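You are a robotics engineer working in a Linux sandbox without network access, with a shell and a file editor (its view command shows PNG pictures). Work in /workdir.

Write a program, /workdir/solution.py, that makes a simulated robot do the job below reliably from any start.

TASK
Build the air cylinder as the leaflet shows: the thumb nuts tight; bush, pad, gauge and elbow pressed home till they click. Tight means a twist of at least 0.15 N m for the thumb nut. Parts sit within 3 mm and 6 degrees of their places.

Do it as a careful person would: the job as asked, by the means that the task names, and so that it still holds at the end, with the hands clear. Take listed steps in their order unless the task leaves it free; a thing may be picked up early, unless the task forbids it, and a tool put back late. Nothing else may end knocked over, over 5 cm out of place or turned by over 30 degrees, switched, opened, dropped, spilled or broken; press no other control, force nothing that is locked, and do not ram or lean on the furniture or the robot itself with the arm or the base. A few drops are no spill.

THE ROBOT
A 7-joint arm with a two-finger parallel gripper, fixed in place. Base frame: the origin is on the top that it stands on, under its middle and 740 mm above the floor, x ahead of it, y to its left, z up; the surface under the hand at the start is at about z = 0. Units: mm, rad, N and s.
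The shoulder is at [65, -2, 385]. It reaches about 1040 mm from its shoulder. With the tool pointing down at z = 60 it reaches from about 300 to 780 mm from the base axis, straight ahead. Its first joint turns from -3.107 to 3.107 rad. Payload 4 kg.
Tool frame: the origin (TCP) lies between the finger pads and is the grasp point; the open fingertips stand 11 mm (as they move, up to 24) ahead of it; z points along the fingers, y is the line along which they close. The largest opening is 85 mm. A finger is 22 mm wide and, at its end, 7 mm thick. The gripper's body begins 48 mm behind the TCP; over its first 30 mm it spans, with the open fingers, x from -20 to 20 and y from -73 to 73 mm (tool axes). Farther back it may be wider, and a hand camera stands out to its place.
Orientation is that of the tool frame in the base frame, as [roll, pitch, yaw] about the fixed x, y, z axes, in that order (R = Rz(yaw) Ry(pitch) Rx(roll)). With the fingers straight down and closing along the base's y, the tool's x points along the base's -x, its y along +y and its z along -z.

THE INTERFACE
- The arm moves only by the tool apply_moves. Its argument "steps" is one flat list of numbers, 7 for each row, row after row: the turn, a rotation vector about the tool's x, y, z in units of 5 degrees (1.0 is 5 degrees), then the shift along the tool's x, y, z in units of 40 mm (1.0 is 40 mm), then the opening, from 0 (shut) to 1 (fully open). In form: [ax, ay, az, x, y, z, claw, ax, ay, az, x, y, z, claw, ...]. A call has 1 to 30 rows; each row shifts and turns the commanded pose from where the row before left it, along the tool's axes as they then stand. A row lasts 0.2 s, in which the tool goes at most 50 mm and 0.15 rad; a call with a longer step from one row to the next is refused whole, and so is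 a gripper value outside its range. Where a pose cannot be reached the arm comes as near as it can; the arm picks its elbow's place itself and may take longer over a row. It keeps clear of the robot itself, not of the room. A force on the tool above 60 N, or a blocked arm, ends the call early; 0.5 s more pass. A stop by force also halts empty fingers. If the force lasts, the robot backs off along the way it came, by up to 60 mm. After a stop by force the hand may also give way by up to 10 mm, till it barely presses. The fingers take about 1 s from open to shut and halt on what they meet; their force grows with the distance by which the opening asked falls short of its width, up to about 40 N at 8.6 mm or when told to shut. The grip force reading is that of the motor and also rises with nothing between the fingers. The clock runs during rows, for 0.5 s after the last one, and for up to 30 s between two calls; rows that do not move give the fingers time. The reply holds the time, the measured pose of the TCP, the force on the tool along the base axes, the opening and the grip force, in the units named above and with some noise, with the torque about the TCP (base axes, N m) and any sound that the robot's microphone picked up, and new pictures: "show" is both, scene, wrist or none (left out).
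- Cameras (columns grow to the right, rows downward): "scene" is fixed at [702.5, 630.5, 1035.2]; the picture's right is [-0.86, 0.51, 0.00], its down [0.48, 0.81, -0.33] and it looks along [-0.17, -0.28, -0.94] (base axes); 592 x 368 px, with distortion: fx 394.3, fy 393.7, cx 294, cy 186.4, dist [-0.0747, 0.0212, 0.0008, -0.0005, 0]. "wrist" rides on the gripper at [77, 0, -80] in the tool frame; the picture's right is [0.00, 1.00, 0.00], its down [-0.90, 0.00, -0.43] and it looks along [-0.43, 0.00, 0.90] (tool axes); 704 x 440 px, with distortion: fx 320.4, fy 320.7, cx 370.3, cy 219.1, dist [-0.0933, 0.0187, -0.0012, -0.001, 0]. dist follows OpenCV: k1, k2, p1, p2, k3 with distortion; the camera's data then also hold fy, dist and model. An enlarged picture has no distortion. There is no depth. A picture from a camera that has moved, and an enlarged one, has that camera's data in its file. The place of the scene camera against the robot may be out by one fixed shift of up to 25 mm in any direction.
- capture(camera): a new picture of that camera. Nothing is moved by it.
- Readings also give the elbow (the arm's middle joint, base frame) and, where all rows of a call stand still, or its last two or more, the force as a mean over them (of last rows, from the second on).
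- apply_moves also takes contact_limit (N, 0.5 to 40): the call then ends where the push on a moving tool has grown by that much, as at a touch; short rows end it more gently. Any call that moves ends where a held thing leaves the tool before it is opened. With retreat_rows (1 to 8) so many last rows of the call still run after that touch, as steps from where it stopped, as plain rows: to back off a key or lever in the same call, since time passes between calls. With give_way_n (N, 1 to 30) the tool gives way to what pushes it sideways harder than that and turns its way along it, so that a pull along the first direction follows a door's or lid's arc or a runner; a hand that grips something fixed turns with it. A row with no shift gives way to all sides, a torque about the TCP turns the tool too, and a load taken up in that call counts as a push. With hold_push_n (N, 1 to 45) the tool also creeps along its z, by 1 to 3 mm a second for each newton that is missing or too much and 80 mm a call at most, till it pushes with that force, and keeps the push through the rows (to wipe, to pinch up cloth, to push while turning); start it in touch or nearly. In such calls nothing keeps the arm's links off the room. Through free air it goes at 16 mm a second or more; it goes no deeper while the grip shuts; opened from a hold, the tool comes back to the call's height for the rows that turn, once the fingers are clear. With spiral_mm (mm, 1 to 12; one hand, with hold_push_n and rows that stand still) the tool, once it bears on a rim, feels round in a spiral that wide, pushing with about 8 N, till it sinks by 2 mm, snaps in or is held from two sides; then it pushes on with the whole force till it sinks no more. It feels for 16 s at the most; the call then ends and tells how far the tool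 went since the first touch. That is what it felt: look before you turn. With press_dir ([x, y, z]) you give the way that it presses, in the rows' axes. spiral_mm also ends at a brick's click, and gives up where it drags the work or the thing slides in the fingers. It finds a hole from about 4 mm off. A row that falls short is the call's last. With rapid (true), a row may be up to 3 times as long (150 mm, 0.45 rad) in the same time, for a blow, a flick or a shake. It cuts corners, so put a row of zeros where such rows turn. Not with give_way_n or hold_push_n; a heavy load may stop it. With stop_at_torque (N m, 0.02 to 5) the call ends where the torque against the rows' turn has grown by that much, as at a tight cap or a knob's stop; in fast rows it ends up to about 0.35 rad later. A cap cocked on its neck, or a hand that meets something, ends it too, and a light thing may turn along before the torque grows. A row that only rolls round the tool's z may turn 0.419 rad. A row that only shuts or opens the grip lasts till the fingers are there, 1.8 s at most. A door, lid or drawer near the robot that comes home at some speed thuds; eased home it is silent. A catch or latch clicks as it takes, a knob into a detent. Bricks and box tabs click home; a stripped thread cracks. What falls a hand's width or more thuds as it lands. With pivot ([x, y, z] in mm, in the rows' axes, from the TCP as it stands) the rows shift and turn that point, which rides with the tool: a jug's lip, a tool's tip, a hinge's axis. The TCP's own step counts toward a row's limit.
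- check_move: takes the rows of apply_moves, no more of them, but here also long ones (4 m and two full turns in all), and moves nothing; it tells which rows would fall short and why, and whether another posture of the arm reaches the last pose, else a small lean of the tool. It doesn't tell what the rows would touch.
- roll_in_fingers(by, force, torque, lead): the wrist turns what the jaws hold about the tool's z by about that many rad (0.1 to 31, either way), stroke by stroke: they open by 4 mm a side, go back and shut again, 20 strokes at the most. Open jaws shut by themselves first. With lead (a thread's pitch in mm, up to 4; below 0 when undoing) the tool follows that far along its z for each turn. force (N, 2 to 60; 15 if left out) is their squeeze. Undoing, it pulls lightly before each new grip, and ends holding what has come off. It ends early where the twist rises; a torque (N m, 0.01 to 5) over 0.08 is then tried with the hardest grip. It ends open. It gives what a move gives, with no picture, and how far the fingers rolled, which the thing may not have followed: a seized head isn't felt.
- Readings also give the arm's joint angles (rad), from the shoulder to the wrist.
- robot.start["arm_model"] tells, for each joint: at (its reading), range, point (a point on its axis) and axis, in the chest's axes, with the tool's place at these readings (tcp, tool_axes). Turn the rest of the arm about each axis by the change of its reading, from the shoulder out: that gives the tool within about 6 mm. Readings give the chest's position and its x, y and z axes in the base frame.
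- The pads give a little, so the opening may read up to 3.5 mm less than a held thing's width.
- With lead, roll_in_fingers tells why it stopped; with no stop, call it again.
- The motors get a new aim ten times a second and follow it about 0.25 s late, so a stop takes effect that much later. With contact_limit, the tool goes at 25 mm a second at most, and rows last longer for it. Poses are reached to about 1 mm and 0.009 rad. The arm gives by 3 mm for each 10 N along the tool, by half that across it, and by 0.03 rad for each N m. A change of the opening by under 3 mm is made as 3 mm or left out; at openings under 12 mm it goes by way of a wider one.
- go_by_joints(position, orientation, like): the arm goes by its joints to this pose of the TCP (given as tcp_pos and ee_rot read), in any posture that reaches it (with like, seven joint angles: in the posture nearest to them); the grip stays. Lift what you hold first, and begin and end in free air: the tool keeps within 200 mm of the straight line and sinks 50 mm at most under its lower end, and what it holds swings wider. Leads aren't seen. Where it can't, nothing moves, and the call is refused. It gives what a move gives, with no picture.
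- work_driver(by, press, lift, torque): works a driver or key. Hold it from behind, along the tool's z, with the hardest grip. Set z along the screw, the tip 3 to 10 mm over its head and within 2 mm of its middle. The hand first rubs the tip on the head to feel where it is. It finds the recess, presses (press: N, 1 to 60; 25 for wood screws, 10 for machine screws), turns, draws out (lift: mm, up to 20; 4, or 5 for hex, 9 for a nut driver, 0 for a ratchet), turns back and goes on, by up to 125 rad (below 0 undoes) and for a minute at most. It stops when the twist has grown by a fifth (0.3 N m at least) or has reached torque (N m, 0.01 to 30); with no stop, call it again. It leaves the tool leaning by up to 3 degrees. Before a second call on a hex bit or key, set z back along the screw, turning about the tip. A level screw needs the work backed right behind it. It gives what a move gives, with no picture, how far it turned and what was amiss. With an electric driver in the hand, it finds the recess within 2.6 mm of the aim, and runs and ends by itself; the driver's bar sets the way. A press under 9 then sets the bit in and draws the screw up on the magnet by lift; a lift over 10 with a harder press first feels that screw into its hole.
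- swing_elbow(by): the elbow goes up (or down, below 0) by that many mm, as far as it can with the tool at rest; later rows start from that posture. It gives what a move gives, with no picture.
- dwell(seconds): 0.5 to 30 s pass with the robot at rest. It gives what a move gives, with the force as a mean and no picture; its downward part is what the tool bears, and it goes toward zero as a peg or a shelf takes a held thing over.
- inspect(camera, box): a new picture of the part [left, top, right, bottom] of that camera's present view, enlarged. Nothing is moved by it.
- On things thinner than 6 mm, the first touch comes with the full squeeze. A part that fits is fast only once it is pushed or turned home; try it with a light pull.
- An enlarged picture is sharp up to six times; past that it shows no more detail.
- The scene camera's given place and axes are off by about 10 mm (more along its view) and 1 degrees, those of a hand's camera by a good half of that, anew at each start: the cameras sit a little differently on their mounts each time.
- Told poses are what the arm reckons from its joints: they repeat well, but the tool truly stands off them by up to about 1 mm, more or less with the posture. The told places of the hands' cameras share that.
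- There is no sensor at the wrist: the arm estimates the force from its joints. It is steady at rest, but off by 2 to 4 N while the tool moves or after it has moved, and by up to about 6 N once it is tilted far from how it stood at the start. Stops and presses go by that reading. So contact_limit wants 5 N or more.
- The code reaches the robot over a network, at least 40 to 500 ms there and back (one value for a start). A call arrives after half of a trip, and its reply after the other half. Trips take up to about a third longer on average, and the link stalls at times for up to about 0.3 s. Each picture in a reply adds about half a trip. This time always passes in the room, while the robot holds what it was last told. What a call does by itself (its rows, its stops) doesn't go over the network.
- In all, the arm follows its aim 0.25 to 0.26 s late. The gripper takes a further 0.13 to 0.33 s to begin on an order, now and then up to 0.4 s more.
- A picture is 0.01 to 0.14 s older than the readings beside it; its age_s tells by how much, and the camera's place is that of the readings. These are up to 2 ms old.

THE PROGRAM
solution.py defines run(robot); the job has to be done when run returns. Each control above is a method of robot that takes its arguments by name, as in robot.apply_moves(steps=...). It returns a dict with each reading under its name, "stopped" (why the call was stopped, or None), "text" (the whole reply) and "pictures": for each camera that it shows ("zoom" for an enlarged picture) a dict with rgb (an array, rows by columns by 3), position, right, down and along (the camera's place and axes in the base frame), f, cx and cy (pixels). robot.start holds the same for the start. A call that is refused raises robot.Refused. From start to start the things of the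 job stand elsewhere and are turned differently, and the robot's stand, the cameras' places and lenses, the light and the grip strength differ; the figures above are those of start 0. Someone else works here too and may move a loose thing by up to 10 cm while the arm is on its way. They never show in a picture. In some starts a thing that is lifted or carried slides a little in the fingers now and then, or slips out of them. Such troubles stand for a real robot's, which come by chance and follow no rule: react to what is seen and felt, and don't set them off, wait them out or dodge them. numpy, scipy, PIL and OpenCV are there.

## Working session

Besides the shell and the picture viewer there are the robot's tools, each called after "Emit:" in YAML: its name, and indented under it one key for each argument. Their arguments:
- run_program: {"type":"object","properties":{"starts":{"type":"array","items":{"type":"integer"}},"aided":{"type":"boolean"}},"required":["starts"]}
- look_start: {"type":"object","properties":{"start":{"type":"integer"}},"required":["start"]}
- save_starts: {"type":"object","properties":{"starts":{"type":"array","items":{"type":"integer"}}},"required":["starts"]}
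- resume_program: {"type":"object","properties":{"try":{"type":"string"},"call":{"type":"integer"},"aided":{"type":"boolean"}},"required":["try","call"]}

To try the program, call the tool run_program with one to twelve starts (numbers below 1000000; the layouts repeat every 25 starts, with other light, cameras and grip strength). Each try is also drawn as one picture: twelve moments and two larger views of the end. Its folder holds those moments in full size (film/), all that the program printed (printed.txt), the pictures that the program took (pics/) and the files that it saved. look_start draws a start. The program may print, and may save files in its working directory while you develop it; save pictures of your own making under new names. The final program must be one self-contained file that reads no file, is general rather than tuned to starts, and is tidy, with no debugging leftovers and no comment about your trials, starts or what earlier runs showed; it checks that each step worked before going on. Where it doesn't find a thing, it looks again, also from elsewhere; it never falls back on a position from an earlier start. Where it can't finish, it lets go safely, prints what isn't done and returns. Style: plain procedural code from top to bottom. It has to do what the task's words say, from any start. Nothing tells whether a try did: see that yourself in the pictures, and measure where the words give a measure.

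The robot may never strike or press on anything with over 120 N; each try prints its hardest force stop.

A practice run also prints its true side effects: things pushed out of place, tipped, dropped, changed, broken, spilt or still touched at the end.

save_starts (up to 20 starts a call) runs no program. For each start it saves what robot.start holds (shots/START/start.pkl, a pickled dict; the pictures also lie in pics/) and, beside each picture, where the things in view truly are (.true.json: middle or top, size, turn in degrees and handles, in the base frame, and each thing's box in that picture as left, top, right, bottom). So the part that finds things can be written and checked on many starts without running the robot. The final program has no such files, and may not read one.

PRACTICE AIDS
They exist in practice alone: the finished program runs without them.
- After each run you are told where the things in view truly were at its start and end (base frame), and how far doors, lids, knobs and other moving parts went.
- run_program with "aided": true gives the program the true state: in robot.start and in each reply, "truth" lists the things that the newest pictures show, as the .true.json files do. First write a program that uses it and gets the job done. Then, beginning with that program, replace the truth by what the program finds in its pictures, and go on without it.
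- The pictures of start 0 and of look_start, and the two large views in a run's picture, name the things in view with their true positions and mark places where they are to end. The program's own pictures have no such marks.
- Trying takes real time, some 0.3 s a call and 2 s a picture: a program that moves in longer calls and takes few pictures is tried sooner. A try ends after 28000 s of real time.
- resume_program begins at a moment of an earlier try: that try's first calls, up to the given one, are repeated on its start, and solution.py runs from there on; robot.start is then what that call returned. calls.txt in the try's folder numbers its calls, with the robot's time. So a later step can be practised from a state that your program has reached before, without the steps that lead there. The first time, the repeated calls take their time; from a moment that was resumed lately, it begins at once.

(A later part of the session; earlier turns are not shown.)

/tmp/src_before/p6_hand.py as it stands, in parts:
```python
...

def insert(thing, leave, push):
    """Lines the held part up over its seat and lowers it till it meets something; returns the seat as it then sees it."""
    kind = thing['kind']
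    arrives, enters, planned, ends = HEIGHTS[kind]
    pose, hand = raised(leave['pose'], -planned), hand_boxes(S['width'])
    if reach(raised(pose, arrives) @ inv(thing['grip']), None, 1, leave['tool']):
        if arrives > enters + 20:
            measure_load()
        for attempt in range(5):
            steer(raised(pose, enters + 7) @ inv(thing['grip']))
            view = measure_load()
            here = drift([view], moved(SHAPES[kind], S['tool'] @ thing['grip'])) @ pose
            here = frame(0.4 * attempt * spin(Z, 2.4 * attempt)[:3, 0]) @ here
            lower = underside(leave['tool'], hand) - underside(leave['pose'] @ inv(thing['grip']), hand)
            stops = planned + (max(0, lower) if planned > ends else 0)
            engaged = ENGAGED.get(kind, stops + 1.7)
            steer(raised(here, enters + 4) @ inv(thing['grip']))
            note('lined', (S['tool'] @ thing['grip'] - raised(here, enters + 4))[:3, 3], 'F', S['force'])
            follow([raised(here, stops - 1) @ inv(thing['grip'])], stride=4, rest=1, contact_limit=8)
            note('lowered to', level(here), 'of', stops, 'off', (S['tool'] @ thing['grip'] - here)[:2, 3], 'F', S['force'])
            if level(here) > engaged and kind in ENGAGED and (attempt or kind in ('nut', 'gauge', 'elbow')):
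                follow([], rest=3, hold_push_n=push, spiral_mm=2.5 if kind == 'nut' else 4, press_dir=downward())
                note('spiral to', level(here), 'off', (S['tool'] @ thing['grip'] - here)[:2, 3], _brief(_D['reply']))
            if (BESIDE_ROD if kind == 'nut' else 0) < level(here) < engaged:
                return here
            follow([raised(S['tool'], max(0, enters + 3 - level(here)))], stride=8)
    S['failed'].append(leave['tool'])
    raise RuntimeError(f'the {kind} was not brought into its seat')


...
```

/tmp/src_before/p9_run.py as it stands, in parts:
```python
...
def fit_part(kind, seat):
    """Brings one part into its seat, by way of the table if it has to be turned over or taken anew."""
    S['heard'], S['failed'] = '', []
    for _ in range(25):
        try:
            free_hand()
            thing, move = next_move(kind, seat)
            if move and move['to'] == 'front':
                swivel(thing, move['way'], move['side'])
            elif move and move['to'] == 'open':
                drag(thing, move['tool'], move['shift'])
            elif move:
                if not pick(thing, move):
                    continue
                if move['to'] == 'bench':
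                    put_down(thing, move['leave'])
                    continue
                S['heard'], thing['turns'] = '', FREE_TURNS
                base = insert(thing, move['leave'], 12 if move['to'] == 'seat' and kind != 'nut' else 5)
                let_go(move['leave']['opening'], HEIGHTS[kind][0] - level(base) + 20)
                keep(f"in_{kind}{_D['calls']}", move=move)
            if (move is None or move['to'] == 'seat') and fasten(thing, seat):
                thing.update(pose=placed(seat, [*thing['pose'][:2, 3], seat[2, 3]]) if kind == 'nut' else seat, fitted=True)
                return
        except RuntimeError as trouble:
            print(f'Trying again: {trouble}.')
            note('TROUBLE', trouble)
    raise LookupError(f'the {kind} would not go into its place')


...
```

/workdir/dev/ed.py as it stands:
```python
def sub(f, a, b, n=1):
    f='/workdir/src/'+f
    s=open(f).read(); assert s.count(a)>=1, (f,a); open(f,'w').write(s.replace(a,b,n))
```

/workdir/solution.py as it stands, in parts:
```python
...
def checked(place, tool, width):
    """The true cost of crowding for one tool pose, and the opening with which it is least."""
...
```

```bash
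cd /workdir; grep -h "check elbow" runs/046_start399/log.txt runs/046_start360/log.txt runs/046_start365/log.txt; grep -h "check gauge" runs/046_start365/log.txt; echo; tail -22 runs/046_start399/log.txt | cut -c1-220; echo; grep -n -B32 -A3 "TROUBLE" runs/046_start367/log.txt | cut -c1-200
```

```text
[956 1944s] check elbow 2 1.66 [ 0.  -0.1  0.4] [-0.   0.1 -4.4]
[893 1832s] check elbow 2 1.66 [-0.5  0.3 -1.1] [ 0.1  0.2 -2.8]
[904 1854s] check elbow 2 1.65 [-0.1  0.1  0.9] [ 0.   0.3 -2.8]
[856 1751s] check elbow 2 1.67 [-0.1 -0.1 -1.5] [0.1 0.3 2.5]
[868 1780s] check elbow 2 1.64 [ 0.  -0.3  0.5] [-0.1  0.1  2.5]
[781 1596s] check gauge 2 1.75 [-0.2 -0.2  0.5] [-0.2  0.6 -0.3]

[894 1822s] pressed [-0.  -0.3 -2.4] tcp_pos: [343.9, 276.5, 77.6] mean force: [-4.26, -5.57, 37.98] torque: [-0.35, 0.4, 0.16] grip_width: 0.0 finger_force: 26.0 heard: snap
[901 1834s] check gauge 2 1.77 [-0.   0.   0.6] [0.3 0.3 0. ]
[905 1841s] locate elbow 48.50 [1.7, 1.7]
[905 1841s]   at 1.71 [521.6 444.8  36.6] tilt 159.85 low 0.30 moved [ 0.3 -0.2 -0.1]
[905 1841s] plan bench 3.24 18.60 [31, 41] -49.88
[907 1855s] pick elbow agree 0.92 merit 0.75 shift [0.1 0.1 0. ] open 32.60
[910 1860s] gripped 16.30 of 18.60 off [ 0.9 -0.1 -0.5] 35.80
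[915 1872s] load elbow 0.78 0.65 shift [ 0.2  0.  -0.8] turn [ 0.  -0.4 -0.1] w 16.30
[925 1886s] locate elbow 48.50 [1.71, 1.71, 1.22, 1.02]
[925 1886s]   at 1.71 [556.8  27.8  10.9] tilt 94.34 low 0.47 moved [-1.   0.3 -0.1]
[925 1886s] plan seat 5.50 27.20 [64, 30] 143.53
[927 1894s] pick elbow agree 0.88 merit 0.73 shift [ 0.  -0.1 -0.3] open 41.20
[930 1898s] gripped 27.10 of 27.20 off [0.2 0.9 0.4] 36.00
[937 1912s] load elbow 0.80 0.81 shift [-0.1 -0.2  0.5] turn [0.2 0.3 0.4] w 27.10
[939 1915s] lined [0.4 0.4 0. ] F [0.8 0.4 0.9]
[940 1916s] lowered to 29.24 of 20 off [0.3 0.3] F [0.3 1.  2. ]
[941 1920s]   < apply_moves stopped in row 3: it sank and bears again, or is held from two sides; the commanded pose is now the measured one q [ 0.2  1.4 -0.6  0.8  0.3  1.6 -0.6] F [-1.2  0.9  1.5] | mean force: [-0.71,
[941 1920s] spiral to 19.99 off [-1.1 -0.1] tcp_pos: [514.1, 271.2, 61.7] mean force: [-0.71, 0.28, 7.56] torque: [-0.25, 0.01, 0.2] grip_width: 27.1 finger_force: 35.5 the tool went since the first touch: [-0.6, -0.3, -
[949 1932s] touch [-0.5  0.3 -0.1] [ 0.1 -1.8  1.4] room 3.59 slant 0.00
[950 1935s] pressed [-0.1  0.7 -0.3] tcp_pos: [495.4, 277.7, 80.9] mean force: [-10.38, -8.4, 37.15] torque: [0.05, 0.55, 0.03] grip_width: 0.0 finger_force: 25.4
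[956 1944s] check elbow 2 1.66 [ 0.  -0.1  0.4] [-0.   0.1 -4.4]
[956 1944s] end real 2705.73 cpu 94.29

94-[196 412s] gripped 31.60 of 32.60 off [-0.4 -0.1  0.1] 37.70
95-[198 414s]     no route
96-[200 424s]   < go_by_joints None q [ 0.4  0.4 -0.   1.4  0.   1.3 -0. ] F [0.5 0.1 0.6] | 
97-[206 430s] load spring 0.73 0.71 shift [-0.2  0.4  1.2] turn [ 0.1 -1.4 -0.1] w 31.60
98-[209 433s] lined [-0.5  0.4 -0.7] F [-1.1 -0.5  1.9]
99-[210 439s] lowered to 69.27 of 69 off [ 0.1 -0.1] F [ 1.8 -1.8  1.6]
100-[217 448s] check spring 2 0.90 [ 0.3  0.2 -0.1] [-0.4  1.  -2.1]
101-[221 455s] locate cap 47.00 [1.82, 1.73]
102-[221 455s]   at 1.82 [525.1 357.3   0. ] tilt 2.16 low -0.00 moved [-0.1 -0.3  0.4]
103-[221 455s] plan seat 1.38 30 [0, 0] -95.34
104-[223 459s] pick cap agree 0.70 merit 0.77 shift [-0.4  0.2  0.1] open 44
105-[226 464s] gripped 29.90 of 30 off [-0.1  0.5 -0.5] 37.70
106-[230 470s] load cap 0.83 0.83 shift [-0.1  0.5  1. ] turn [-0.9 -2.2  0.4] w 29.90
107-[233 473s] load cap 0.80 0.80 shift [-0.  0.  0.] turn [-0.1  0.  -0. ] w 29.90
108-[236 476s] lined [-0.5 -0.8 -1. ] F [-1.5 -0.6 -2. ]
109-[237 479s] lowered to 93.78 of 94 off [ 0.1 -0.1] F [-0.2 -0.4  0. ]
110-[244 488s] check cap 2 1.75 [0.8 0.7 0. ] [ 0.3 -0.3  0. ]
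111-[248 493s] locate nut 40.50 [1.85, 1.79, 1.21, 0.77]
112-[248 493s]   at 1.85 [385.4 225.5   9. ] tilt 0.87 low 9.00 moved [ 0.1 -0.5  0.7]
113-[248 493s] plan seat 4.16 22.20 [45, 45] -28.17
114-[250 501s] pick nut agree 0.87 merit 0.73 shift [-0.7 -1.9 -0.7] open 36.20
115-[253 505s] gripped 19.70 of 22.20 off [ 0.1 -0.1 -2.7] 37.80
116-[261 520s] locate nut 40.50 [1.8, 1.8, 1.34, 1.08]
117-[261 520s]   at 1.80 [385.6 226.1   9. ] tilt 1.27 low 9.00 moved [ 0.1  0.4 -0.9]
118-[261 520s] plan seat 4.58 22.20 [30, 30] -20.33
119-[264 531s] pick nut agree 0.85 merit 0.75 shift [-1.3 -1.1 -0.5] open 36.20
120-[267 535s] gripped 21.10 of 22.20 off [ 0.7  0.6 -0. ] 37.40
121-[270 540s]     no route
122-[270 540s]     no route
123-[270 540s]     no route
124-[270 540s]     no route
125-[270 540s]     no route
126:[270 540s] TROUBLE the nut was not brought into its seat
127-[272 554s] load nut 0.83 0.85 shift [-0.6  0.5  2.1] turn [ 0.1 -0.2 -0. ] w 21.10
128-[280 564s]     no route
129-[285 580s] locate nut 40.50 [1.28, 1.08, 1.05, 1.03]
```

View /workdir/runs/046_start365/film.png

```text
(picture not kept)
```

```bash
cd /workdir; cat > dev/el.py <<'EOF'
import glob,re,sys
rows=[]
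for f in sorted(glob.glob('/workdir/runs/04[1-9]_start*/log.txt')):
    L=open(f).read().splitlines()
    k=[i for i,l in enumerate(L) if 'check gauge' in l]
    if not k: continue
    L=L[k[-1]:]
    ch=[l for l in L if 'check elbow' in l]
    if not ch: continue
    yaw=lambda l: float(re.findall(r'\[([^\]]*)\]',l)[-1].split()[-1])
    plans=[l.split('plan ')[1].split()[0]+':'+l.split('plan ')[1].split()[2] for l in L if '] plan ' in l]
    sp=[l.split('spiral to ')[1].split()[0] for l in L if 'spiral to' in l]
    lo=[l.split('lowered to ')[1].split()[0] for l in L if 'lowered to' in l]
    rows.append((abs(yaw(ch[-1])),f.split('/')[-2],[yaw(c) for c in ch],plans,lo,sp))
for r in sorted(rows,reverse=True)[:30]: print(*r)
print(len(rows), sum(len(r[2])==1 for r in rows))
print([ (r[2][0], bool(r[5])) for r in rows if len(r[2])==1])
EOF
python3 dev/el.py; sed -n 129,150p runs/046_start367/log.txt | cut -c1-200
```

```text
5.0 041_start309 [3.3, 1.8, 5.0] ['bench:18.60', 'port:27.20', 'front:None', 'seat:27.20', 'seat:27.20'] ['20.94', '29.08', '29.33'] ['20.55', '20.42']
4.4 046_start399 [-4.4] ['bench:18.60', 'seat:27.20'] ['29.24'] ['19.99']
2.9 045_start351 [-2.7, -2.9] ['bench:18.60', 'seat:27.20'] ['21.48'] []
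2.8 046_start360 [-2.8, -2.8] ['seat:27.20'] ['30.58'] ['21.94']
2.7 041_start310 [-2.5, -2.7] ['seat:27.20'] ['21.07'] []
2.5 046_start365 [2.5, 2.5] ['bench:37.00', 'port:27.20', 'seat:27.20'] ['28.61', '28.83'] ['21.10', '20.30']
2.4 044_start374 [-3.9, -2.2, -2.4] ['bench:18.60', 'seat:27.20', 'seat:27.20'] ['21.09', '21.02'] []
2.4 043_start333 [1.3, 2.4] ['bench:18.60', 'port:27.20', 'front:None', 'seat:27.20'] ['28.69', '29.00'] ['21.22', '20.96']
2.4 041_start306 [2.3, 2.4] ['bench:18.60', 'port:27.20', 'seat:27.20'] ['20.88', '19.60'] []
2.4 041_start304 [-2.5, -2.4] ['bench:37.00', 'port:27.20', 'front:None'] ['20.95'] []
2.3 044_start342 [-2.4, -2.3] ['bench:13.00', 'seat:27.20'] ['22.04'] []
2.2 043_start325 [-2.6, -2.2] ['bench:18.60', 'seat:27.20'] ['20.91'] []
2.0 043_start327 [-3.7, 1.8, 2.0] ['seat:27.20', 'seat:27.20'] ['21.08', '27.56'] ['18.26']
2.0 041_start302 [7.2, 2.0] ['seat:27.20', 'port:27.20', 'seat:27.20'] ['28.68', '25.38'] ['20.87']
1.9 043_start330 [-2.2, -1.9] ['bench:10.00', 'port:27.20', 'front:None'] ['21.10'] []
1.9 043_start329 [1.8, 1.9] ['bench:37.00', 'port:27.20', 'front:None', 'seat:27.20'] ['21.39', '28.30'] ['20.76']
1.8 045_start352 [1.9, 1.8] ['seat:27.20', 'bench:37.00', 'port:27.20', 'seat:27.20'] ['29.64', '20.56'] ['21.59']
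1.7 045_start357 [-1.7, -1.7] ['bench:37.00', 'seat:27.20', 'port:27.20', 'front:None'] ['20.95'] []
1.7 045_start353 [0.8, 1.7] ['bench:18.60', 'bench:18.60', 'port:27.20', 'seat:27.20'] ['20.81', '20.90'] []
1.5 046_start366 [-4.0, -2.0, -1.5] ['seat:27.20', 'seat:27.20'] ['21.98', '28.88'] ['21.02']
1.5 044_start345 [-1.3, -1.5] ['bench:37.00', 'port:27.20', 'front:None', 'seat:27.20'] ['29.11', '29.10'] ['21.72', '21.94']
1.4 046_start367 [-1.7, -1.4] ['bench:37.00', 'seat:27.20'] ['29.11'] ['20.11']
1.3 042_start321 [1.1, 1.3] ['bench:18.60', 'port:27.20', 'seat:27.20'] ['21.31', '29.71'] ['21.64']
1.3 042_start320 [-1.1, -1.3] ['bench:37.00', 'port:27.20', 'front:None', 'seat:27.20'] ['21.86', '22.61'] []
1.2 044_start337 [1.5, 1.2] ['bench:27.20', 'port:27.20', 'front:None', 'seat:27.20'] ['20.85', '28.06'] ['20.27']
1.1 044_start338 [-0.9, -1.1] ['bench:37.00', 'port:27.20', 'port:27.20', 'front:None', 'seat:27.20'] ['20.54', '27.54'] ['20.15']
1.1 043_start335 [1.0, 1.1] ['port:27.20', 'front:None'] ['20.97'] []
1.1 042_start317 [-1.3, -1.1] ['bench:37.00', 'seat:27.20'] ['30.33'] ['21.26']
0.9 046_start368 [-0.9, -0.9] ['open:None', 'open:None', 'open:None', 'open:None', 'open:None', 'open:None', 'bench:13.00', 'bench:18.60', 'bench:18.60', 'port:27.20', 'front:None'] ['20.54'] []
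0.9 045_start355 [-0.1, 0.9] ['bench:10.00', 'port:27.20', 'front:None', 'seat:27.20'] ['20.76', '20.86'] []
68 1
[(-4.4, True)]
[285 580s] locate nut 40.50 [1.28, 1.08, 1.05, 1.03]
[285 580s]   at 1.56 [386.8 224.4   6.8] tilt 68.40 low 0.60 moved [  1.  -10.3  -8.3]
[285 580s] plan seat 4.77 22.20 [23, 45] -86.86
[288 589s] pick nut agree 0.86 merit 0.79 shift [-0.6 -1.  -0. ] open 36.20
[291 594s] gripped 22.10 of 22.20 off [ 0.1 -0.7 -0.4] 38.10
[297 609s] load nut 0.80 0.77 shift [-0.1  0.6  0.2] turn [-0.8 -0.3  0.8] w 22.10
[300 612s] lined [1.  0.  0.6] F [-0.2 -2.3  0.3]
[301 614s] lowered to 122.45 of 116 off [-0.4  0.4] F [-0.7 -1.5  0.8]
[312 635s] stroke 3.37 [388.5 247.1 156.2] 21.10 [-2.1 -1.3  1.7] [ 1.4  0.9  1.2  2.  -1.1  1.  -0.7]
[313 643s] stroke 3.37 [388.8 246.5 155.5] 22.10 [-1.3 -1.6  0.2] [ 1.3  0.8  1.   2.  -0.9  0.9 -0.8]
[314 650s] stroke 3.37 [389.  246.2 155.3] 21.80 [ 0.  -4.1  3.3] [ 1.2  0.8  0.9  2.  -0.8  0.8 -0.9]
[315 658s] stroke 3.37 [389.2 245.9 154. ] 21.10 [-0.1 -3.7  1.3] [ 1.2  0.7  0.8  2.  -0.8  0.8 -1. ]
[316 665s] stroke 3.37 [389.2 246.  154.2] 22.10 [ 0.  -3.9  1.6] [ 1.1  0.7  0.7  2.  -0.7  0.7 -1. ]
[317 672s] stroke 3.37 [389.2 245.8 153.3] 21.80 [ 0.6 -3.9  2. ] [ 1.1  0.7  0.7  2.  -0.7  0.7 -1. ]
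[318 680s] stroke 3.37 [388.7 247.2 152.9] 21.10 [-1.4 -0.7  1.8] [ 1.1  0.7  0.7  2.  -0.7  0.7 -1. ]
[319 688s] stroke 3.37 [389.2 246.2 152.7] 22.10 [-1.3 -3.3  0.5] [ 1.2  0.7  0.8  2.  -0.8  0.7 -1. ]
[320 696s] stroke 3.37 [389.3 245.9 152.6] 21.10 [-0.2 -4.1  2.3] [ 1.2  0.7  0.8  2.  -0.8  0.7 -1. ]
[321 704s] stroke 3.37 [389.7 245.2 151.4] 21.10 [ 0.4 -3.8  1.9] [ 1.1  0.7  0.8  2.  -0.7  0.7 -1. ]
[322 711s] stroke 3.37 [389.3 246.3 151.3] 22.10 [ 1.3 -1.9  0.7] [ 1.2  0.7  0.8  2.  -0.7  0.7 -1. ]
[329 721s] check nut 2 1.71 [-0.  -0.1  0.4] [ 0.   0.1 -4.9]
[334 734s] locate nut 40.50 [1.83, 1.81, 1.17, 0.65]
[334 734s]   at 1.83 [425.1 367.2   0. ] tilt 0.23 low -0.00 moved [ 0.1 -2.  -0. ]
```

```bash
cd /workdir; for f in runs/04[0-6]_start*/log.txt; do awk -v f=$f '/\] plan /{p=$4} /\] pick /{k=$4} /spiral to/{ if(k=="elbow"){ s=($0~/snap/)?"SNAP":"-"; match($0,/mean force: \[[^]]*\]/); print p, $5, s, substr($0,RSTART,RLENGTH), f}}' $f; done | sort | cut -c1-120
```

```text
port 20.87 - mean force: [-0.48, -0.02, 3.65] runs/041_start302/log.txt
port 20.87 - mean force: [1.27, -1.53, 2.96] runs/044_start340/log.txt
port 20.90 - mean force: [0.6, 1.09, 1.19] runs/045_start346/log.txt
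port 21.08 - mean force: [-0.46, 0.04, 3.62] runs/045_start348/log.txt
port 21.10 - mean force: [-3.06, -0.44, 5.69] runs/046_start365/log.txt
port 21.22 - mean force: [-1.99, 0.03, 5.28] runs/043_start333/log.txt
port 21.23 - mean force: [-1.19, -0.37, 2.11] runs/046_start362/log.txt
port 21.47 - mean force: [1.33, 2.19, 6.87] runs/040_start290/log.txt
port 21.59 - mean force: [-0.2, -0.28, 3.57] runs/042_start318/log.txt
port 21.59 - mean force: [-0.24, 1.78, 1.83] runs/045_start352/log.txt
port 21.60 - mean force: [-0.05, -1.16, 5.7] runs/042_start314/log.txt
port 21.61 - mean force: [-2.86, -1.25, -0.48] runs/043_start331/log.txt
port 21.72 - mean force: [-0.73, -0.96, 5.91] runs/044_start345/log.txt
port 21.82 - mean force: [1.08, 1.72, 8.15] runs/042_start312/log.txt
seat 18.26 - mean force: [1.68, 0.91, 5.04] runs/043_start327/log.txt
seat 18.47 SNAP mean force: [-0.68, -0.92, 8.02] runs/041_start300/log.txt
seat 19.27 SNAP mean force: [-0.41, -0.2, 8.75] runs/042_start316/log.txt
seat 19.51 SNAP mean force: [-0.51, -0.26, 8.17] runs/040_start295/log.txt
seat 19.68 SNAP mean force: [-2.54, 3.15, 7.75] runs/043_start332/log.txt
seat 19.77 SNAP mean force: [-4.01, -0.12, 6.51] runs/041_start301/log.txt
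seat 19.99 SNAP mean force: [-0.71, 0.28, 7.56] runs/046_start399/log.txt
seat 20.11 - mean force: [0.08, -1.28, 8.59] runs/046_start367/log.txt
seat 20.13 - mean force: [0.74, -1.95, 5.74] runs/040_start291/log.txt
seat 20.15 - mean force: [-0.95, 2.65, 7.37] runs/044_start338/log.txt
seat 20.27 - mean force: [-4.73, 0.51, 6.55] runs/044_start337/log.txt
seat 20.28 - mean force: [-0.73, 2.33, 4.83] runs/045_start346/log.txt
seat 20.30 - mean force: [-2.08, -2.51, 7.9] runs/046_start365/log.txt
seat 20.34 - mean force: [-2.98, -0.16, 8.39] runs/045_start358/log.txt
seat 20.42 - mean force: [-1.8, -1.13, 6.91] runs/041_start309/log.txt
seat 20.43 - mean force: [-2.37, -0.88, 5.61] runs/046_start362/log.txt
seat 20.46 - mean force: [-0.51, -0.26, 8.88] runs/040_start292/log.txt
seat 20.52 - mean force: [-4.46, -0.08, 6.7] runs/041_start311/log.txt
seat 20.55 - mean force: [-3.5, -0.09, 6.93] runs/041_start309/log.txt
seat 20.66 - mean force: [0.56, -1.36, 9.87] runs/043_start326/log.txt
seat 20.75 - mean force: [0.1, -0.42, 5.1] runs/040_start291/log.txt
seat 20.76 - mean force: [-0.11, -0.43, 6.89] runs/043_start329/log.txt
seat 20.79 - mean force: [-1.61, 1.15, 6.92] runs/043_start332/log.txt
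seat 20.87 - mean force: [-0.65, -0.81, 5.87] runs/045_start348/log.txt
seat 20.96 - mean force: [-4.29, 1.11, 7.96] runs/043_start333/log.txt
seat 21.00 - mean force: [0.75, -0.62, 5.51] runs/044_start343/log.txt
seat 21.02 - mean force: [-0.72, -0.2, 6.54] runs/046_start366/log.txt
seat 21.15 - mean force: [-0.84, 1.87, 8.66] runs/046_start364/log.txt
seat 21.16 - mean force: [-0.86, 2.06, 8.7] runs/046_start364/log.txt
seat 21.26 - mean force: [-0.72, -0.65, 7.54] runs/042_start317/log.txt
seat 21.32 - mean force: [-2.66, -1.16, 7.28] runs/046_start369/log.txt
seat 21.54 - mean force: [-0.26, -0.52, 8.66] runs/042_start314/log.txt
seat 21.59 - mean force: [-1.2, -1.27, 9.58] runs/044_start344/log.txt
seat 21.64 - mean force: [-0.21, 0.04, 5.92] runs/042_start321/log.txt
seat 21.94 - mean force: [-1.59, -0.82, 8.3] runs/044_start345/log.txt
seat 21.94 - mean force: [1.43, -0.27, 9.3] runs/046_start360/log.txt
seat 22.79 - mean force: [-1.17, 1.45, 6.3] runs/043_start331/log.txt
```

```bash
cd /workdir; cat > /tmp/e2.py <<'EOF'
exec(open('/workdir/dev/ed.py').read())
sub('p6_hand.py','''def insert(thing, leave, push):
    """Lines the held part up over its seat and lowers it till it meets something; returns the seat as it then sees it."""
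    kind = thing['kind']
''','''def insert(thing, leave):
    """Lines the held part up over its seat and lowers it till it meets something; returns the seat as it then sees it.

    A nut is pushed only lightly, and so is the elbow, which must not snap in before its direction has been checked."""
    kind = thing['kind']
    push = 5 if kind in ('nut', 'elbow') else 12
''')
sub('p9_run.py','''insert(thing, move['leave'], 12 if move['to'] == 'seat' and kind != 'nut' else 5)''','''insert(thing, move['leave'])''')
EOF
python3 /tmp/e2.py; python3 build.py final; grep -nE "note\(|keep\(|_D\b|_tb|open\(|pickle" solution.py; awk 'length>127' solution.py | wc -l; sed -n 1,215p solution.py
```

```text
2101 lines
0
"""Builds the air cylinder: finds the fixture and the parts with the hand camera, then fits them in the leaflet's order.

Lengths are in mm. A pose is a 4 x 4 matrix. A shape is a list of solids, each turned or drawn along its own z.
"""
import itertools

import cv2
import numpy as np
from scipy.optimize import least_squares
from scipy.spatial import cKDTree

X, Y, Z = np.eye(3)
PI = np.pi
S = {}


# ---------------------------------------------------------------- poses

def unit(v):
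    return v / (np.linalg.norm(v, axis=-1, keepdims=True) + 1e-12)


def wrap(angle):
    return (angle + PI) % (2 * PI) - PI


def frame(at=(0, 0, 0), turn=(0, 0, 0)):
    """The pose at a point, turned by a rotation vector."""
    T = np.eye(4)
    T[:3, :3] = cv2.Rodrigues(np.array(turn, float))[0]
    T[:3, 3] = at
    return T


def spin(axis, angle):
    return frame(turn=axis * angle)


def turns(vectors):
    """Rotation matrices of many rotation vectors."""
    a = np.linalg.norm(vectors, axis=1)[:, None, None]
    K = np.cross(np.eye(3), unit(vectors)[:, None])
    return np.eye(3) + np.sin(a) * K + (1 - np.cos(a)) * K @ K


def inv(T):
    U = np.eye(4)
    U[:3, :3] = T[:3, :3].T
    U[:3, 3] = -T[:3, :3].T @ T[:3, 3]
    return U


def apply(T, points):
    return np.asarray(points, float) @ T[:3, :3].T + T[:3, 3]


def turn_of(T):
    return cv2.Rodrigues(np.ascontiguousarray(T[:3, :3]))[0].ravel()


def angle_between(a, b):
    return np.arccos(np.clip(unit(a) @ unit(b), -1, 1))


def swing(a, b):
    """The shortest turn that takes direction a to direction b."""
    axis = np.cross(a, b)
    return spin(unit(axis) if np.linalg.norm(axis) > 1e-9 else X, angle_between(a, b))


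def placed(T, at):
    U = T.copy()
    U[:3, 3] = at
    return U


def heading(v):
    return np.arctan2(v[1], v[0])


def circle(count):
    a = np.arange(count) * 2 * PI / count
    return np.c_[np.cos(a), np.sin(a), 0 * a]


# ---------------------------------------------------------------- shapes

def solid(colour, outer, bore=None, corners=None, at=(0, 0, 0), turn=(0, 0, 0)):
    """Outer and bore are lists of (z, radius). With corners it is a prism; with one outer pair, a flat mark."""
    return dict(colour=colour, outer=np.array(outer, float), bore=None if bore is None else np.array(bore, float),
                corners=None if corners is None else np.array(corners, float), pose=frame(at, turn))


def block(colour, low, high, bore=None):
    (x0, y0, z0), (x1, y1, z1) = low, high
    return solid(colour, [(z0, 1), (z1, 1)], bore, [(x0, y0), (x1, y0), (x1, y1), (x0, y1)])


def moved(shape, T):
    return [dict(s, pose=T @ s['pose']) for s in shape]


def sides(s):
    return zip(s['corners'], np.roll(s['corners'], -1, 0))


def inside(s, P, margin=0.0):
    """Which of the points, given in the solid's own frame, lie in it."""
    z, rho = P[..., 2], np.hypot(P[..., 0], P[..., 1])
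    ok = (z > s['outer'][0, 0] + margin) & (z < s['outer'][-1, 0] - margin)
    if s['corners'] is None:
        ok &= rho < np.interp(z, *s['outer'].T) - margin
    else:
        for a, b in sides(s):
            n = unit(np.array([b[1] - a[1], a[0] - b[0]]))
            ok &= P[..., 0] * n[0] + P[..., 1] * n[1] < a @ n - margin
    if s['bore'] is not None:
        ok &= rho > np.interp(z, *s['bore'].T) + margin
    return ok


def bounds(s):
    c = s['outer'][:, 1].max() * np.array([[-1, -1], [1, 1]]) if s['corners'] is None else s['corners']
    return np.r_[c.min(0), s['outer'][0, 0]], np.r_[c.max(0), s['outer'][-1, 0]]


def hidden(shape, P, eye):
    """Which of the points the shape hides from the eye."""
    out = np.zeros(len(P), bool)
    for s in shape:
        if s['colour'] in SEE_THROUGH or len(s['outer']) == 1:
            continue
        U = inv(s['pose'])
        p = apply(U, P)
        d = unit(apply(U, eye) - p) + 1e-9
        a, b = ((end - p) / d for end in bounds(s))
        near, far = np.minimum(a, b).max(1).clip(0), np.maximum(a, b).min(1)
        k = np.flatnonzero((far > near + 0.2) & ~out)
        if len(k):
            t = near[k, None] + (far - near)[k, None] * np.linspace(0.2, 0.99, 12) ** 2
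            out[k] = inside(s, p[k, None] + t[..., None] * d[k, None], 0.08).any(1)
    return out


def spread(a, b, step):
    """Evenly spaced points between a and b."""
    n = max(1, round(np.linalg.norm(b - a) / step))
    return a + np.outer((np.arange(n) + 0.5) / n, b - a)


def outline(shape, eye, step, screens=()):
    """Points on the edges that the eye sees, and the edges' directions there."""
    points, tangents = [], []
    for s in shape:
        eye_here, outer = apply(inv(s['pose']), eye), s['outer']
        rings, lines = [] if s['bore'] is None else list(s['bore']), []
        if s['corners'] is None:
            rings += list(outer)
            for (z0, r0), (z1, r1) in zip(outer, outer[1:]):
                c = (r0 + (r1 - r0) / (z1 - z0) * (eye_here[2] - z0)) / (np.hypot(*eye_here[:2]) + 1e-9)
                if z1 - z0 > 2.5 and abs(c) < 1:
                    for a in heading(eye_here) + np.arccos(c) * np.array([-1, 1]):
                        out = np.array([np.cos(a), np.sin(a), 0])
                        lines.append((r0 * out + z0 * Z, r1 * out + z1 * Z))
        else:
            for a, b in sides(s):
                lines += [(np.r_[a, z], np.r_[b, z]) for z in outer[:, 0]]
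                lines.append((np.r_[a, outer[0, 0]], np.r_[a, outer[-1, 0]]))
        pieces = [(spread(a, b, step), unit(b - a)) for a, b in lines]
        for z, r in rings:
            out = circle(max(8, int(2 * PI * r / step)))
            pieces.append((r * out + z * Z, out[:, [1, 0, 2]] * [-1, 1, 0]))
        points.append(apply(s['pose'], np.vstack([p for p, _ in pieces])))
        tangents.append(np.vstack([d + 0 * p for p, d in pieces]) @ s['pose'][:3, :3].T)
    points, tangents = np.vstack(points), np.vstack(tangents)
    seen = ~hidden([*shape, *screens], points, eye)
    return points[seen], tangents[seen]


def skin(shape, step):
    """Points about a step apart on the shape's surface, with their normals and the number of their solid."""
    rows = []
    for number, s in enumerate(shape):
        if len(s['outer']) == 1:
            continue
        pieces = []
        if s['corners'] is None:
            bore = s['outer'][[0, -1]] * [1, 0] if s['bore'] is None else s['bore']
            profile = np.vstack([s['outer'], bore[::-1], s['outer'][:1]])
            for a, b in zip(profile, profile[1:]):
                dz, dr = unit(b - a)
                for z, r in spread(a, b, step):
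                    if r > 0 and np.linalg.norm(b - a) > 0.3 * step:
                        out = circle(max(6, int(2 * PI * r / step)))
                        pieces.append((r * out + z * Z, dz * out - dr * Z))
        else:
            low, high = bounds(s)
            for a, b in sides(s):
                for z in spread(low[2:], high[2:], step):
                    pieces.append((spread(np.r_[a, z], np.r_[b, z], step), unit(np.cross(np.r_[b - a, 0], Z))))
            xs, ys = (spread(low[i:i + 1], high[i:i + 1], step) for i in (0, 1))
            sheet = np.stack(np.meshgrid(xs, ys, (low[2] + high[2]) / 2), -1).reshape(-1, 3)
            sheet = sheet[inside(s, sheet)] * [1, 1, 0]
            pieces += [(sheet + low[2] * Z, -Z), (sheet + high[2] * Z, Z)]
        for p, n in pieces:
            rows.append(np.c_[apply(s['pose'], p), (n + 0 * p) @ s['pose'][:3, :3].T, np.full(len(p), number)])
    rows = np.vstack(rows)
    for s in shape:
        rows = rows[~inside(s, apply(inv(s['pose']), rows[:, :3] + 0.2 * rows[:, 3:6]))]
    return rows[:, :3], rows[:, 3:6], rows[:, 6].astype(int)


# ---------------------------------------------------------------- the things of the job

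SEE_THROUGH = ('glass', 'wire')
```

```bash
cd /workdir; a=$(grep -n "^# -.* the arm\|^# -.*arm" solution.py | head -1 | cut -d: -f1); cat src/p2_arm.py | grep -v "^\s*note(\|^\s*keep("
```

```text
# ---------------------------------------------------------------- the arm

SHOULDER = np.array([60.0, 0, 385])
UPPER_ARM, FOREARM, WRIST_TO_TCP = 420.8, 314.3, 309.5
WIDEST = 85.0
DOWN = spin(X, PI)


def call(control, **arguments):
    """Uses one of the robot's controls and keeps the readings."""
    reply = getattr(S['robot'], control)(**arguments)
    if 'tcp_pos' in reply:
        take_readings(reply)
    S['heard'] += reply['text'].partition('heard:')[2]
    return reply


def take_readings(reply):
    roll, pitch, yaw = reply['ee_rot']
    S['tool'] = frame(reply['tcp_pos'], Z * yaw) @ spin(Y, pitch) @ spin(X, roll)
    S['width'], S['force'] = reply['grip_width'], np.array(reply['wrist_force'], float)
    S['joints'] = np.array(reply['joint angles'], float)


def postures(poses):
    """For each tool pose, with the elbow upright: how awkward it is (infinite if out of reach), and the wrist's roll."""
    poses = np.asarray(poses).reshape(-1, 4, 4)
    w = (poses[:, :3, 3] - WRIST_TO_TCP * poses[:, :3, 2] - SHOULDER).T
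    span, out = np.linalg.norm(w, axis=0), np.hypot(w[0], w[1])
    bend = np.arccos(((span ** 2 - UPPER_ARM ** 2 - FOREARM ** 2) / (2 * UPPER_ARM * FOREARM)).clip(-1, 1))
    lean = np.arctan2(out, w[2]) - np.arctan2(FOREARM * np.sin(bend), UPPER_ARM + FOREARM * np.cos(bend))
    M = turns(np.outer(-lean - bend, Y)) @ turns(np.outer(-heading(w), Z)) @ poses[:, :3, :3]
    swivel, pitch, roll = abs(heading(M[:, :2, 2].T)), np.arccos(M[:, 2, 2].clip(-1, 1)), np.arctan2(M[:, 2, 1], M[:, 2, 0])
    fine = ((262 < span) & (span < 722) & (out > 170) & (abs(heading(w)) < 2.9) & (lean > 0.1)
            & (0.25 < pitch) & (pitch < 1.95) & (swivel < 2.7) & (abs(roll) < 2.9))
    return np.where(fine, 1.5 * (swivel - 1.6).clip(0), np.inf), roll


def links(joints):
    """The tool's pose, and a point on and the direction of each joint's axis."""
    model, T, points, axes = S['arm'], frame(SHOULDER * Z), [], []
    for point, axis, change in zip(np.array(model['point']), unit(np.array(model['axis'])), joints - model['at']):
        points.append(apply(T, point))
        axes.append(T[:3, :3] @ axis)
        R = spin(axis, change)
        T = T @ placed(R, point - R[:3, :3] @ point)
    tool = frame(model['tcp'])
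    tool[:3, :3] = np.transpose(model['tool_axes'])
    return T @ tool, np.array(points), np.array(axes)


def arm_follows(way):
    """Whether the arm, going the way with the least joint motion, keeps within its joints' ranges and its elbow clear."""
    joints, now, (low, high) = S['joints'], S['joints'], np.transpose(S['arm']['range'])
    for goal in way:
        for _ in range(2):
            T, points, axes = links(joints)
            J = np.c_[np.cross(axes, T[:3, 3] - points), axes].T
            step = J.T @ np.linalg.solve(J @ J.T + 1e-6 * np.eye(6), np.r_[(goal - T)[:3, 3], turn_of(goal @ inv(T))])
            joints = joints + step
        if (joints < low + 0.05).any() or (joints > high - 0.05).any() or abs(step).max() > 0.05:
            return False
        if abs(joints[2]) > max(1.3, abs(now[2]) + 0.1) or joints[5] * np.sign(now[5]) < min(0.08, abs(now[5]) - 0.03):
            return False
        if min(((S['room'] - p) ** 2).sum(1).min() for p in (points[3], (points[3] + points[5]) / 2)) < 85 ** 2:
            return False
    return True


def fingertip(width):
    """How far the fingertips stand ahead of the TCP at this opening."""
    return np.sqrt(57.5 ** 2 - (width / 2 - 5.7) ** 2) - 33.1


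def hand_boxes(width):
    """The hand as (low, high) corners in the tool frame; the first two boxes are the pads."""
    tip, h = fingertip(width), width / 2
    fingers = [(11, h, h + 6.8, tip - 37.5, tip), (8, h + 6, h + 13, tip - 42, tip - 6),
               (13.5, h, h + 22, tip - 50, tip - 40), (13.5, np.clip(7, h - 9, h), h + 32, tip - 64, tip - 44),
               (20, 7, h + 32 + 0.22 * (WIDEST - width), -64, tip - 58)]
    boxes = [box for x, y0, y1, z0, z1 in fingers
             for box in ([(-x, y0, z0), (x, y1, z1)], [(-x, -y1, z0), (x, -y0, z1)])]
    body = 62 + 0.14 * width
    return np.array(boxes + [[(-20, -body, -103), (20, body, -48)], [(-38, -38, -145), (38, 38, -90)],
                             [(-56, -14, -126), (-30, 14, -86)], [(35, -15, -125), (96, 15, -78)],
                             [(25, -50, -172), (77, 50, -140)], [(-46, -46, -360), (46, 46, -140)]], float)


def gap(T, boxes, points):
    """The least distance, up to 40, from boxes that ride on the pose T to the points."""
    P = apply(inv(T), points)
    P = P[((P > boxes[:, 0].min(0) - 40) & (P < boxes[:, 1].max(0) + 40)).all(1)].astype(np.float32)
    least = 40.0
    for low, high in boxes.astype(np.float32) if len(P) else ():
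        d = np.maximum(low - P, P - high)
        least = min(least, (np.linalg.norm(d.clip(0), axis=1) + d.max(1).clip(None, 0)).min())
    return least


def underside(T, boxes):
    """The height of the lowest corner of boxes that ride on the pose T."""
    return T[2, 3] + (boxes * T[2, :3]).min(1).sum(1).min()


def clearance(T, boxes, points):
    """The least distance, up to 40, from such boxes to the points and the table."""
    return min(underside(T, boxes) - S['table'], gap(T, boxes, points))


def between(A, B, count):
    """Poses along the straight way from A (left out) to B."""
    turn = turn_of(inv(A) @ B)
    return [placed(A @ frame(turn=turn * t), A[:3, 3] + t * (B[:3, 3] - A[:3, 3]))
            for t in np.arange(1, count + 1) / count]


def follow(poses, opening=None, stride=40, rest=0, **options):
    """Takes the tool through the poses; returns why it stopped early, or None."""
    S['opening'] = S['opening'] if opening is None else float(np.clip(opening, 0, WIDEST))
    way = [S['tool']]
    for goal in poses:
        step = inv(way[-1]) @ goal
        way += between(way[-1], goal, int(max(np.linalg.norm(step[:3, 3]) / stride, np.linalg.norm(turn_of(step)) / 0.13)) + 1)
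    way += way[-1:] * rest
    rows = [[*np.degrees(turn_of(step)) / 5, *step[:3, 3] / 40, S['opening'] / WIDEST]
            for step in (inv(A) @ B for A, B in zip(way, way[1:]))]
    for i in range(0, len(rows), 30):
        stopped = call('apply_moves', steps=[float(x) for row in rows[i:i + 30] for x in row], **options)['stopped']
        emptied = 'left the tool' in (stopped or '')
        if S['held'] and (S['width'] < S['held']['width'] - 4 or emptied):
            lose_load()
        if emptied:
            done = i + np.argmin([np.linalg.norm((T - S['tool']) * (200, 200, 200, 1)) for T in way[i:i + 31]])
            return follow(way[done + 1:], None, stride + 0.1, **options)
        if stopped:
            return stopped
    return None


def lose_load():
    """Notes that the held part has fallen, and lets it come to rest before it is looked for."""
    thing, S['held'] = S['held'], None
    T = S['tool'] @ thing['grip']
    thing['pose'] = placed(T, T[:3, 3] * (1, 1, 0))
    call('dwell', seconds=3)
    raise RuntimeError(f"the {thing['kind']} slipped out of the fingers")


def polar(T, roll):
    """A pose as bearing, radius and height about the first joint, lean (two numbers) and twist."""
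    at = T[:3, 3] - SHOULDER * X
    R = spin(Z, -heading(at)) @ T
    lean = swing(-Z, R[:3, 2])
    twist = heading((inv(lean) @ R)[:3, 0])
    return np.array([heading(at), np.hypot(at[0], at[1]), at[2], *turn_of(lean)[:2], roll + wrap(twist - roll)])


def from_polar(c):
    return frame(SHOULDER * X, Z * c[0]) @ frame((c[1], 0, c[2]), (c[3], c[4], 0)) @ spin(Z, c[5]) @ DOWN


def stretch(T):
    """How far the wrist is from the shoulder at a pose of the tool."""
    return np.linalg.norm(apply(T, -WRIST_TO_TCP * Z) - SHOULDER)


def lifted(c, top):
    """A polar pose raised to a height, and leant outward as far as the arm's reach then needs."""
    over = np.r_[c[:2], max(c[2], top), c[3:]]
    while top > c[2] and over[4] > -1.2 and stretch(from_polar(over)) > 712:
        over[4] -= 0.05
    return over


def way_out(T, length, boxes, points):
    """The roomiest straight way of a length from a cramped pose, that pose included."""
    directions = [Z, -T[:3, 2], *[unit(Z + slope * out) for slope in (0.4, 1.2) for out in circle(8)]]
    ends = [frame(length * d) @ T for d in directions]
    ways = [between(T, end, length // 10) for end in ends if length and stretch(end) < max(722, stretch(T))] or [[]]
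    rooms = [np.array([clearance(U, boxes, points) for U in way]) for way in ways]
    least = min(2, clearance(T, boxes, points) - 0.5)
    merits = [room.clip(None, 20).sum() if (room > least).all() else -np.inf for room in rooms]
    return [T] + (ways[np.argmax(merits)] if max(merits) > -np.inf else [])


def skimming(a, b, top, free):
    """Corners of a way between two polar poses that rises toward a top only when the things on the way call for it."""
    corners, level = [a], a[2]
    steps = np.linspace(a, b, 3 + int(np.linalg.norm((from_polar(a) - from_polar(b))[:2, 3]) / 25))
    steps[:, 2] = a[2]
    for c, after in zip(steps, steps[1:]):
        while level < top and not all(free(from_polar(lifted(d, level))) for d in (c, after)):
            level = min(top, level + 20)
        corners += [lifted(c, level), lifted(after, level)]
    return corners + [b]


def route(first, last, boxes, points, onward):
    """The lowest free way (up, across and down) that joins two ways, such that the arm can go on through further poses."""
    start, goal = first[-1], last[0]
    a, b = polar(start, S['joints'][6]), polar(goal, S['joints'][6])
    twists = [b[5] + k * 2 * PI for k in (0, -1, 1) if abs(b[5] + k * 2 * PI) < 5.8]
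    ends = [(T, min(0.6 * room, room - 0.5)) for T in (start, goal) for room in [clearance(T, boxes, points)]]

    def free(T):
        away = [room + 0.25 * np.linalg.norm((T - end)[:2, 3]) + 30 * np.linalg.norm((T - end)[:3, :3]) for end, room in ends]
        return clearance(T, boxes, points) > min(18, *away)

    def through(corners):
        way = []
        for c, d in zip(corners, corners[1:]):
            length = np.abs(d - c) * [max(c[1], d[1]), 1, 1, 300, 300, 200]
            count = int(np.linalg.norm(length) / 22) + (length.max() > 1e-6)
            way += [from_polar(c + (d - c) * (i + 1) / count) for i in range(count)]
        whole, half = first[1:] + way + last[1:], len(way) // 2
        return whole if all(map(free, way[half:] + way[:half])) and arm_follows(whole + onward) else None

    low, high = sorted((a[2], b[2]))
    tops = [low, *[top for top in (low + 60, low + 120, low + 180) if top < high - 20]]
    for twist, top in itertools.product(twists, tops + [high + rise for rise in (0, 30, 60, 100, 150, 220, 300)]):
        b[5] = twist
        way = through([a, lifted(a, top), lifted(b, top), b])
        if way is not None:
            return S['held'] and top > a[2] + 25 and through(skimming(a, b, top, free)) or way
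    return None


def thin_out(way, stride):
    """Drops poses that lie so close to their neighbours that one row can cover them."""
    kept = [S['tool']]
    for T, after in zip(way, way[1:]):
        step, on = inv(kept[-1]) @ after, after[:3, 3] - T[:3, 3]
        if (np.linalg.norm(step[:3, 3]) > stride or np.linalg.norm(turn_of(step)) > 0.129
                or angle_between(T[:3, 3] - kept[-1][:3, 3], on) > 0.5):
            kept.append(T)
    return kept[1:] + way[-1:]


def load_boxes():
    """The hand as it is now, with what it holds."""
    boxes = hand_boxes(S['width'])
    if S['held']:
        P = apply(S['held']['grip'], cloud(S['held']['kind']))
        boxes = np.vstack([boxes, [[P.min(0), P.max(0)]]])
    return boxes


def travel(goal, opening=None, rest=1, then=None):
    """Takes the tool to the goal clear of everything known; returns whether it got there."""
    if S['swung']:
        S['swung'] = False
        call('swing_elbow', by=200)
    boxes = load_boxes() if opening is None else np.vstack([load_boxes(), hand_boxes(opening)[:10]])
    points = obstacles(goal[:3, 3])
    onward = [] if then is None else between(goal, then, 1 + int(np.linalg.norm((then - goal)[:3, 3]) / 20))
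    for lead in (0, 60, 140) if clearance(S['tool'], boxes, points) < 25 or then is not None else (0,):
        way = route(way_out(S['tool'], lead, boxes, points), way_out(goal, lead, boxes, points)[::-1], boxes, points, onward)
        if way is not None:
            break
    else:
        return False
    stride = 30 if S['held'] else 46
    if follow(thin_out(way, stride), opening, stride + 1, rest):
        raise RuntimeError('the arm met something on its way')
    S['swung'] = abs(np.sin(S['joints'][2])) > 0.6
    return np.linalg.norm((S['tool'] - goal)[:3, 3]) < 8


def reach(goal, opening=None, rest=1, then=None):
    """Travels to the goal, if need be by way of an upright posture."""
    if travel(goal, opening, rest, then):
        return True
    straighten_arm()
    return travel(goal, opening, rest, then)


def elbow_is_up():
    return S['joints'][1] > 0 and abs(S['joints'][2]) < 1.3


def set_upright(T):
    """Goes by the joints to a pose with the fingers straight down and the elbow upright; returns whether it could."""
    bearing, twist = polar(T, 0)[[0, 5]]
    try:
        reply = call('go_by_joints', position=T[:3, 3].tolist(), orientation=[PI, 0, float(heading(T[:3, 0]))],
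                     like=[float(bearing), 0.45, 0, 1.35, 0, 1.33, float(twist)])
    except S['robot'].Refused:
        return False
    if reply['stopped']:
        raise LookupError('the arm is blocked')
    return elbow_is_up()


def unfold_arm():
    """Raises the hand from where it starts. An arm that is wound up is unwound while its upper arm stands erect."""
    follow([placed(S['tool'], [*S['tool'][:2, 3], max(370, S['tool'][2, 3])])])
    if elbow_is_up():
        return
    bearing, *_, twist = polar(S['tool'], 0)
    for radius in (380, 320):
        call('swing_elbow', by=300)
        follow([from_polar([bearing, radius, 400, 0, 0, twist])], rest=1)
    for radius, twist in itertools.product((340, 380), (0, twist / 2, twist)):
        if elbow_is_up() or set_upright(from_polar([bearing, radius, 400, 0, 0, twist])):
            return


def straighten_arm():
    """Goes to a high, open place in front of the fixture and sets the elbow upright there."""
    bearing = heading(apply(S['fixture'], (0, -100, 0)) - SHOULDER)
    for twist in (0, np.sign(S['joints'][6]), S['joints'][6]):
        T = from_polar([bearing, 470, 380, 0, 0, twist])
        if travel(T) or twist == S['joints'][6] and clearance(S['tool'], load_boxes(), obstacles(T[:3, 3])) > 39:
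            if not set_upright(T):
                call('swing_elbow', by=200)
            return


def cloud(kind):
    """Points on the surface of a thing, in its own frame."""
    if ('cloud', kind) not in S:
        S['cloud', kind] = skin(SHAPES[kind], 5 if kind == 'fixture' else 3.5)[0]
    return S['cloud', kind]


def obstacles(near, leave_out=None):
    """Points on everything that the hand has to keep clear of, set closest round one place."""
    P = np.vstack([S['room'], S['clutter'], *[apply(t['pose'], cloud(t['kind'])) for t in S['things']
                                              if t is not leave_out and t is not S['held']]])
    size = np.where(np.linalg.norm(P[:, :2] - near[:2], axis=1) < 75, 2, 11)
    return P[np.unique(P // size[:, None] @ [1e8, 1e4, 1] + size / 20, return_index=True)[1]]
```

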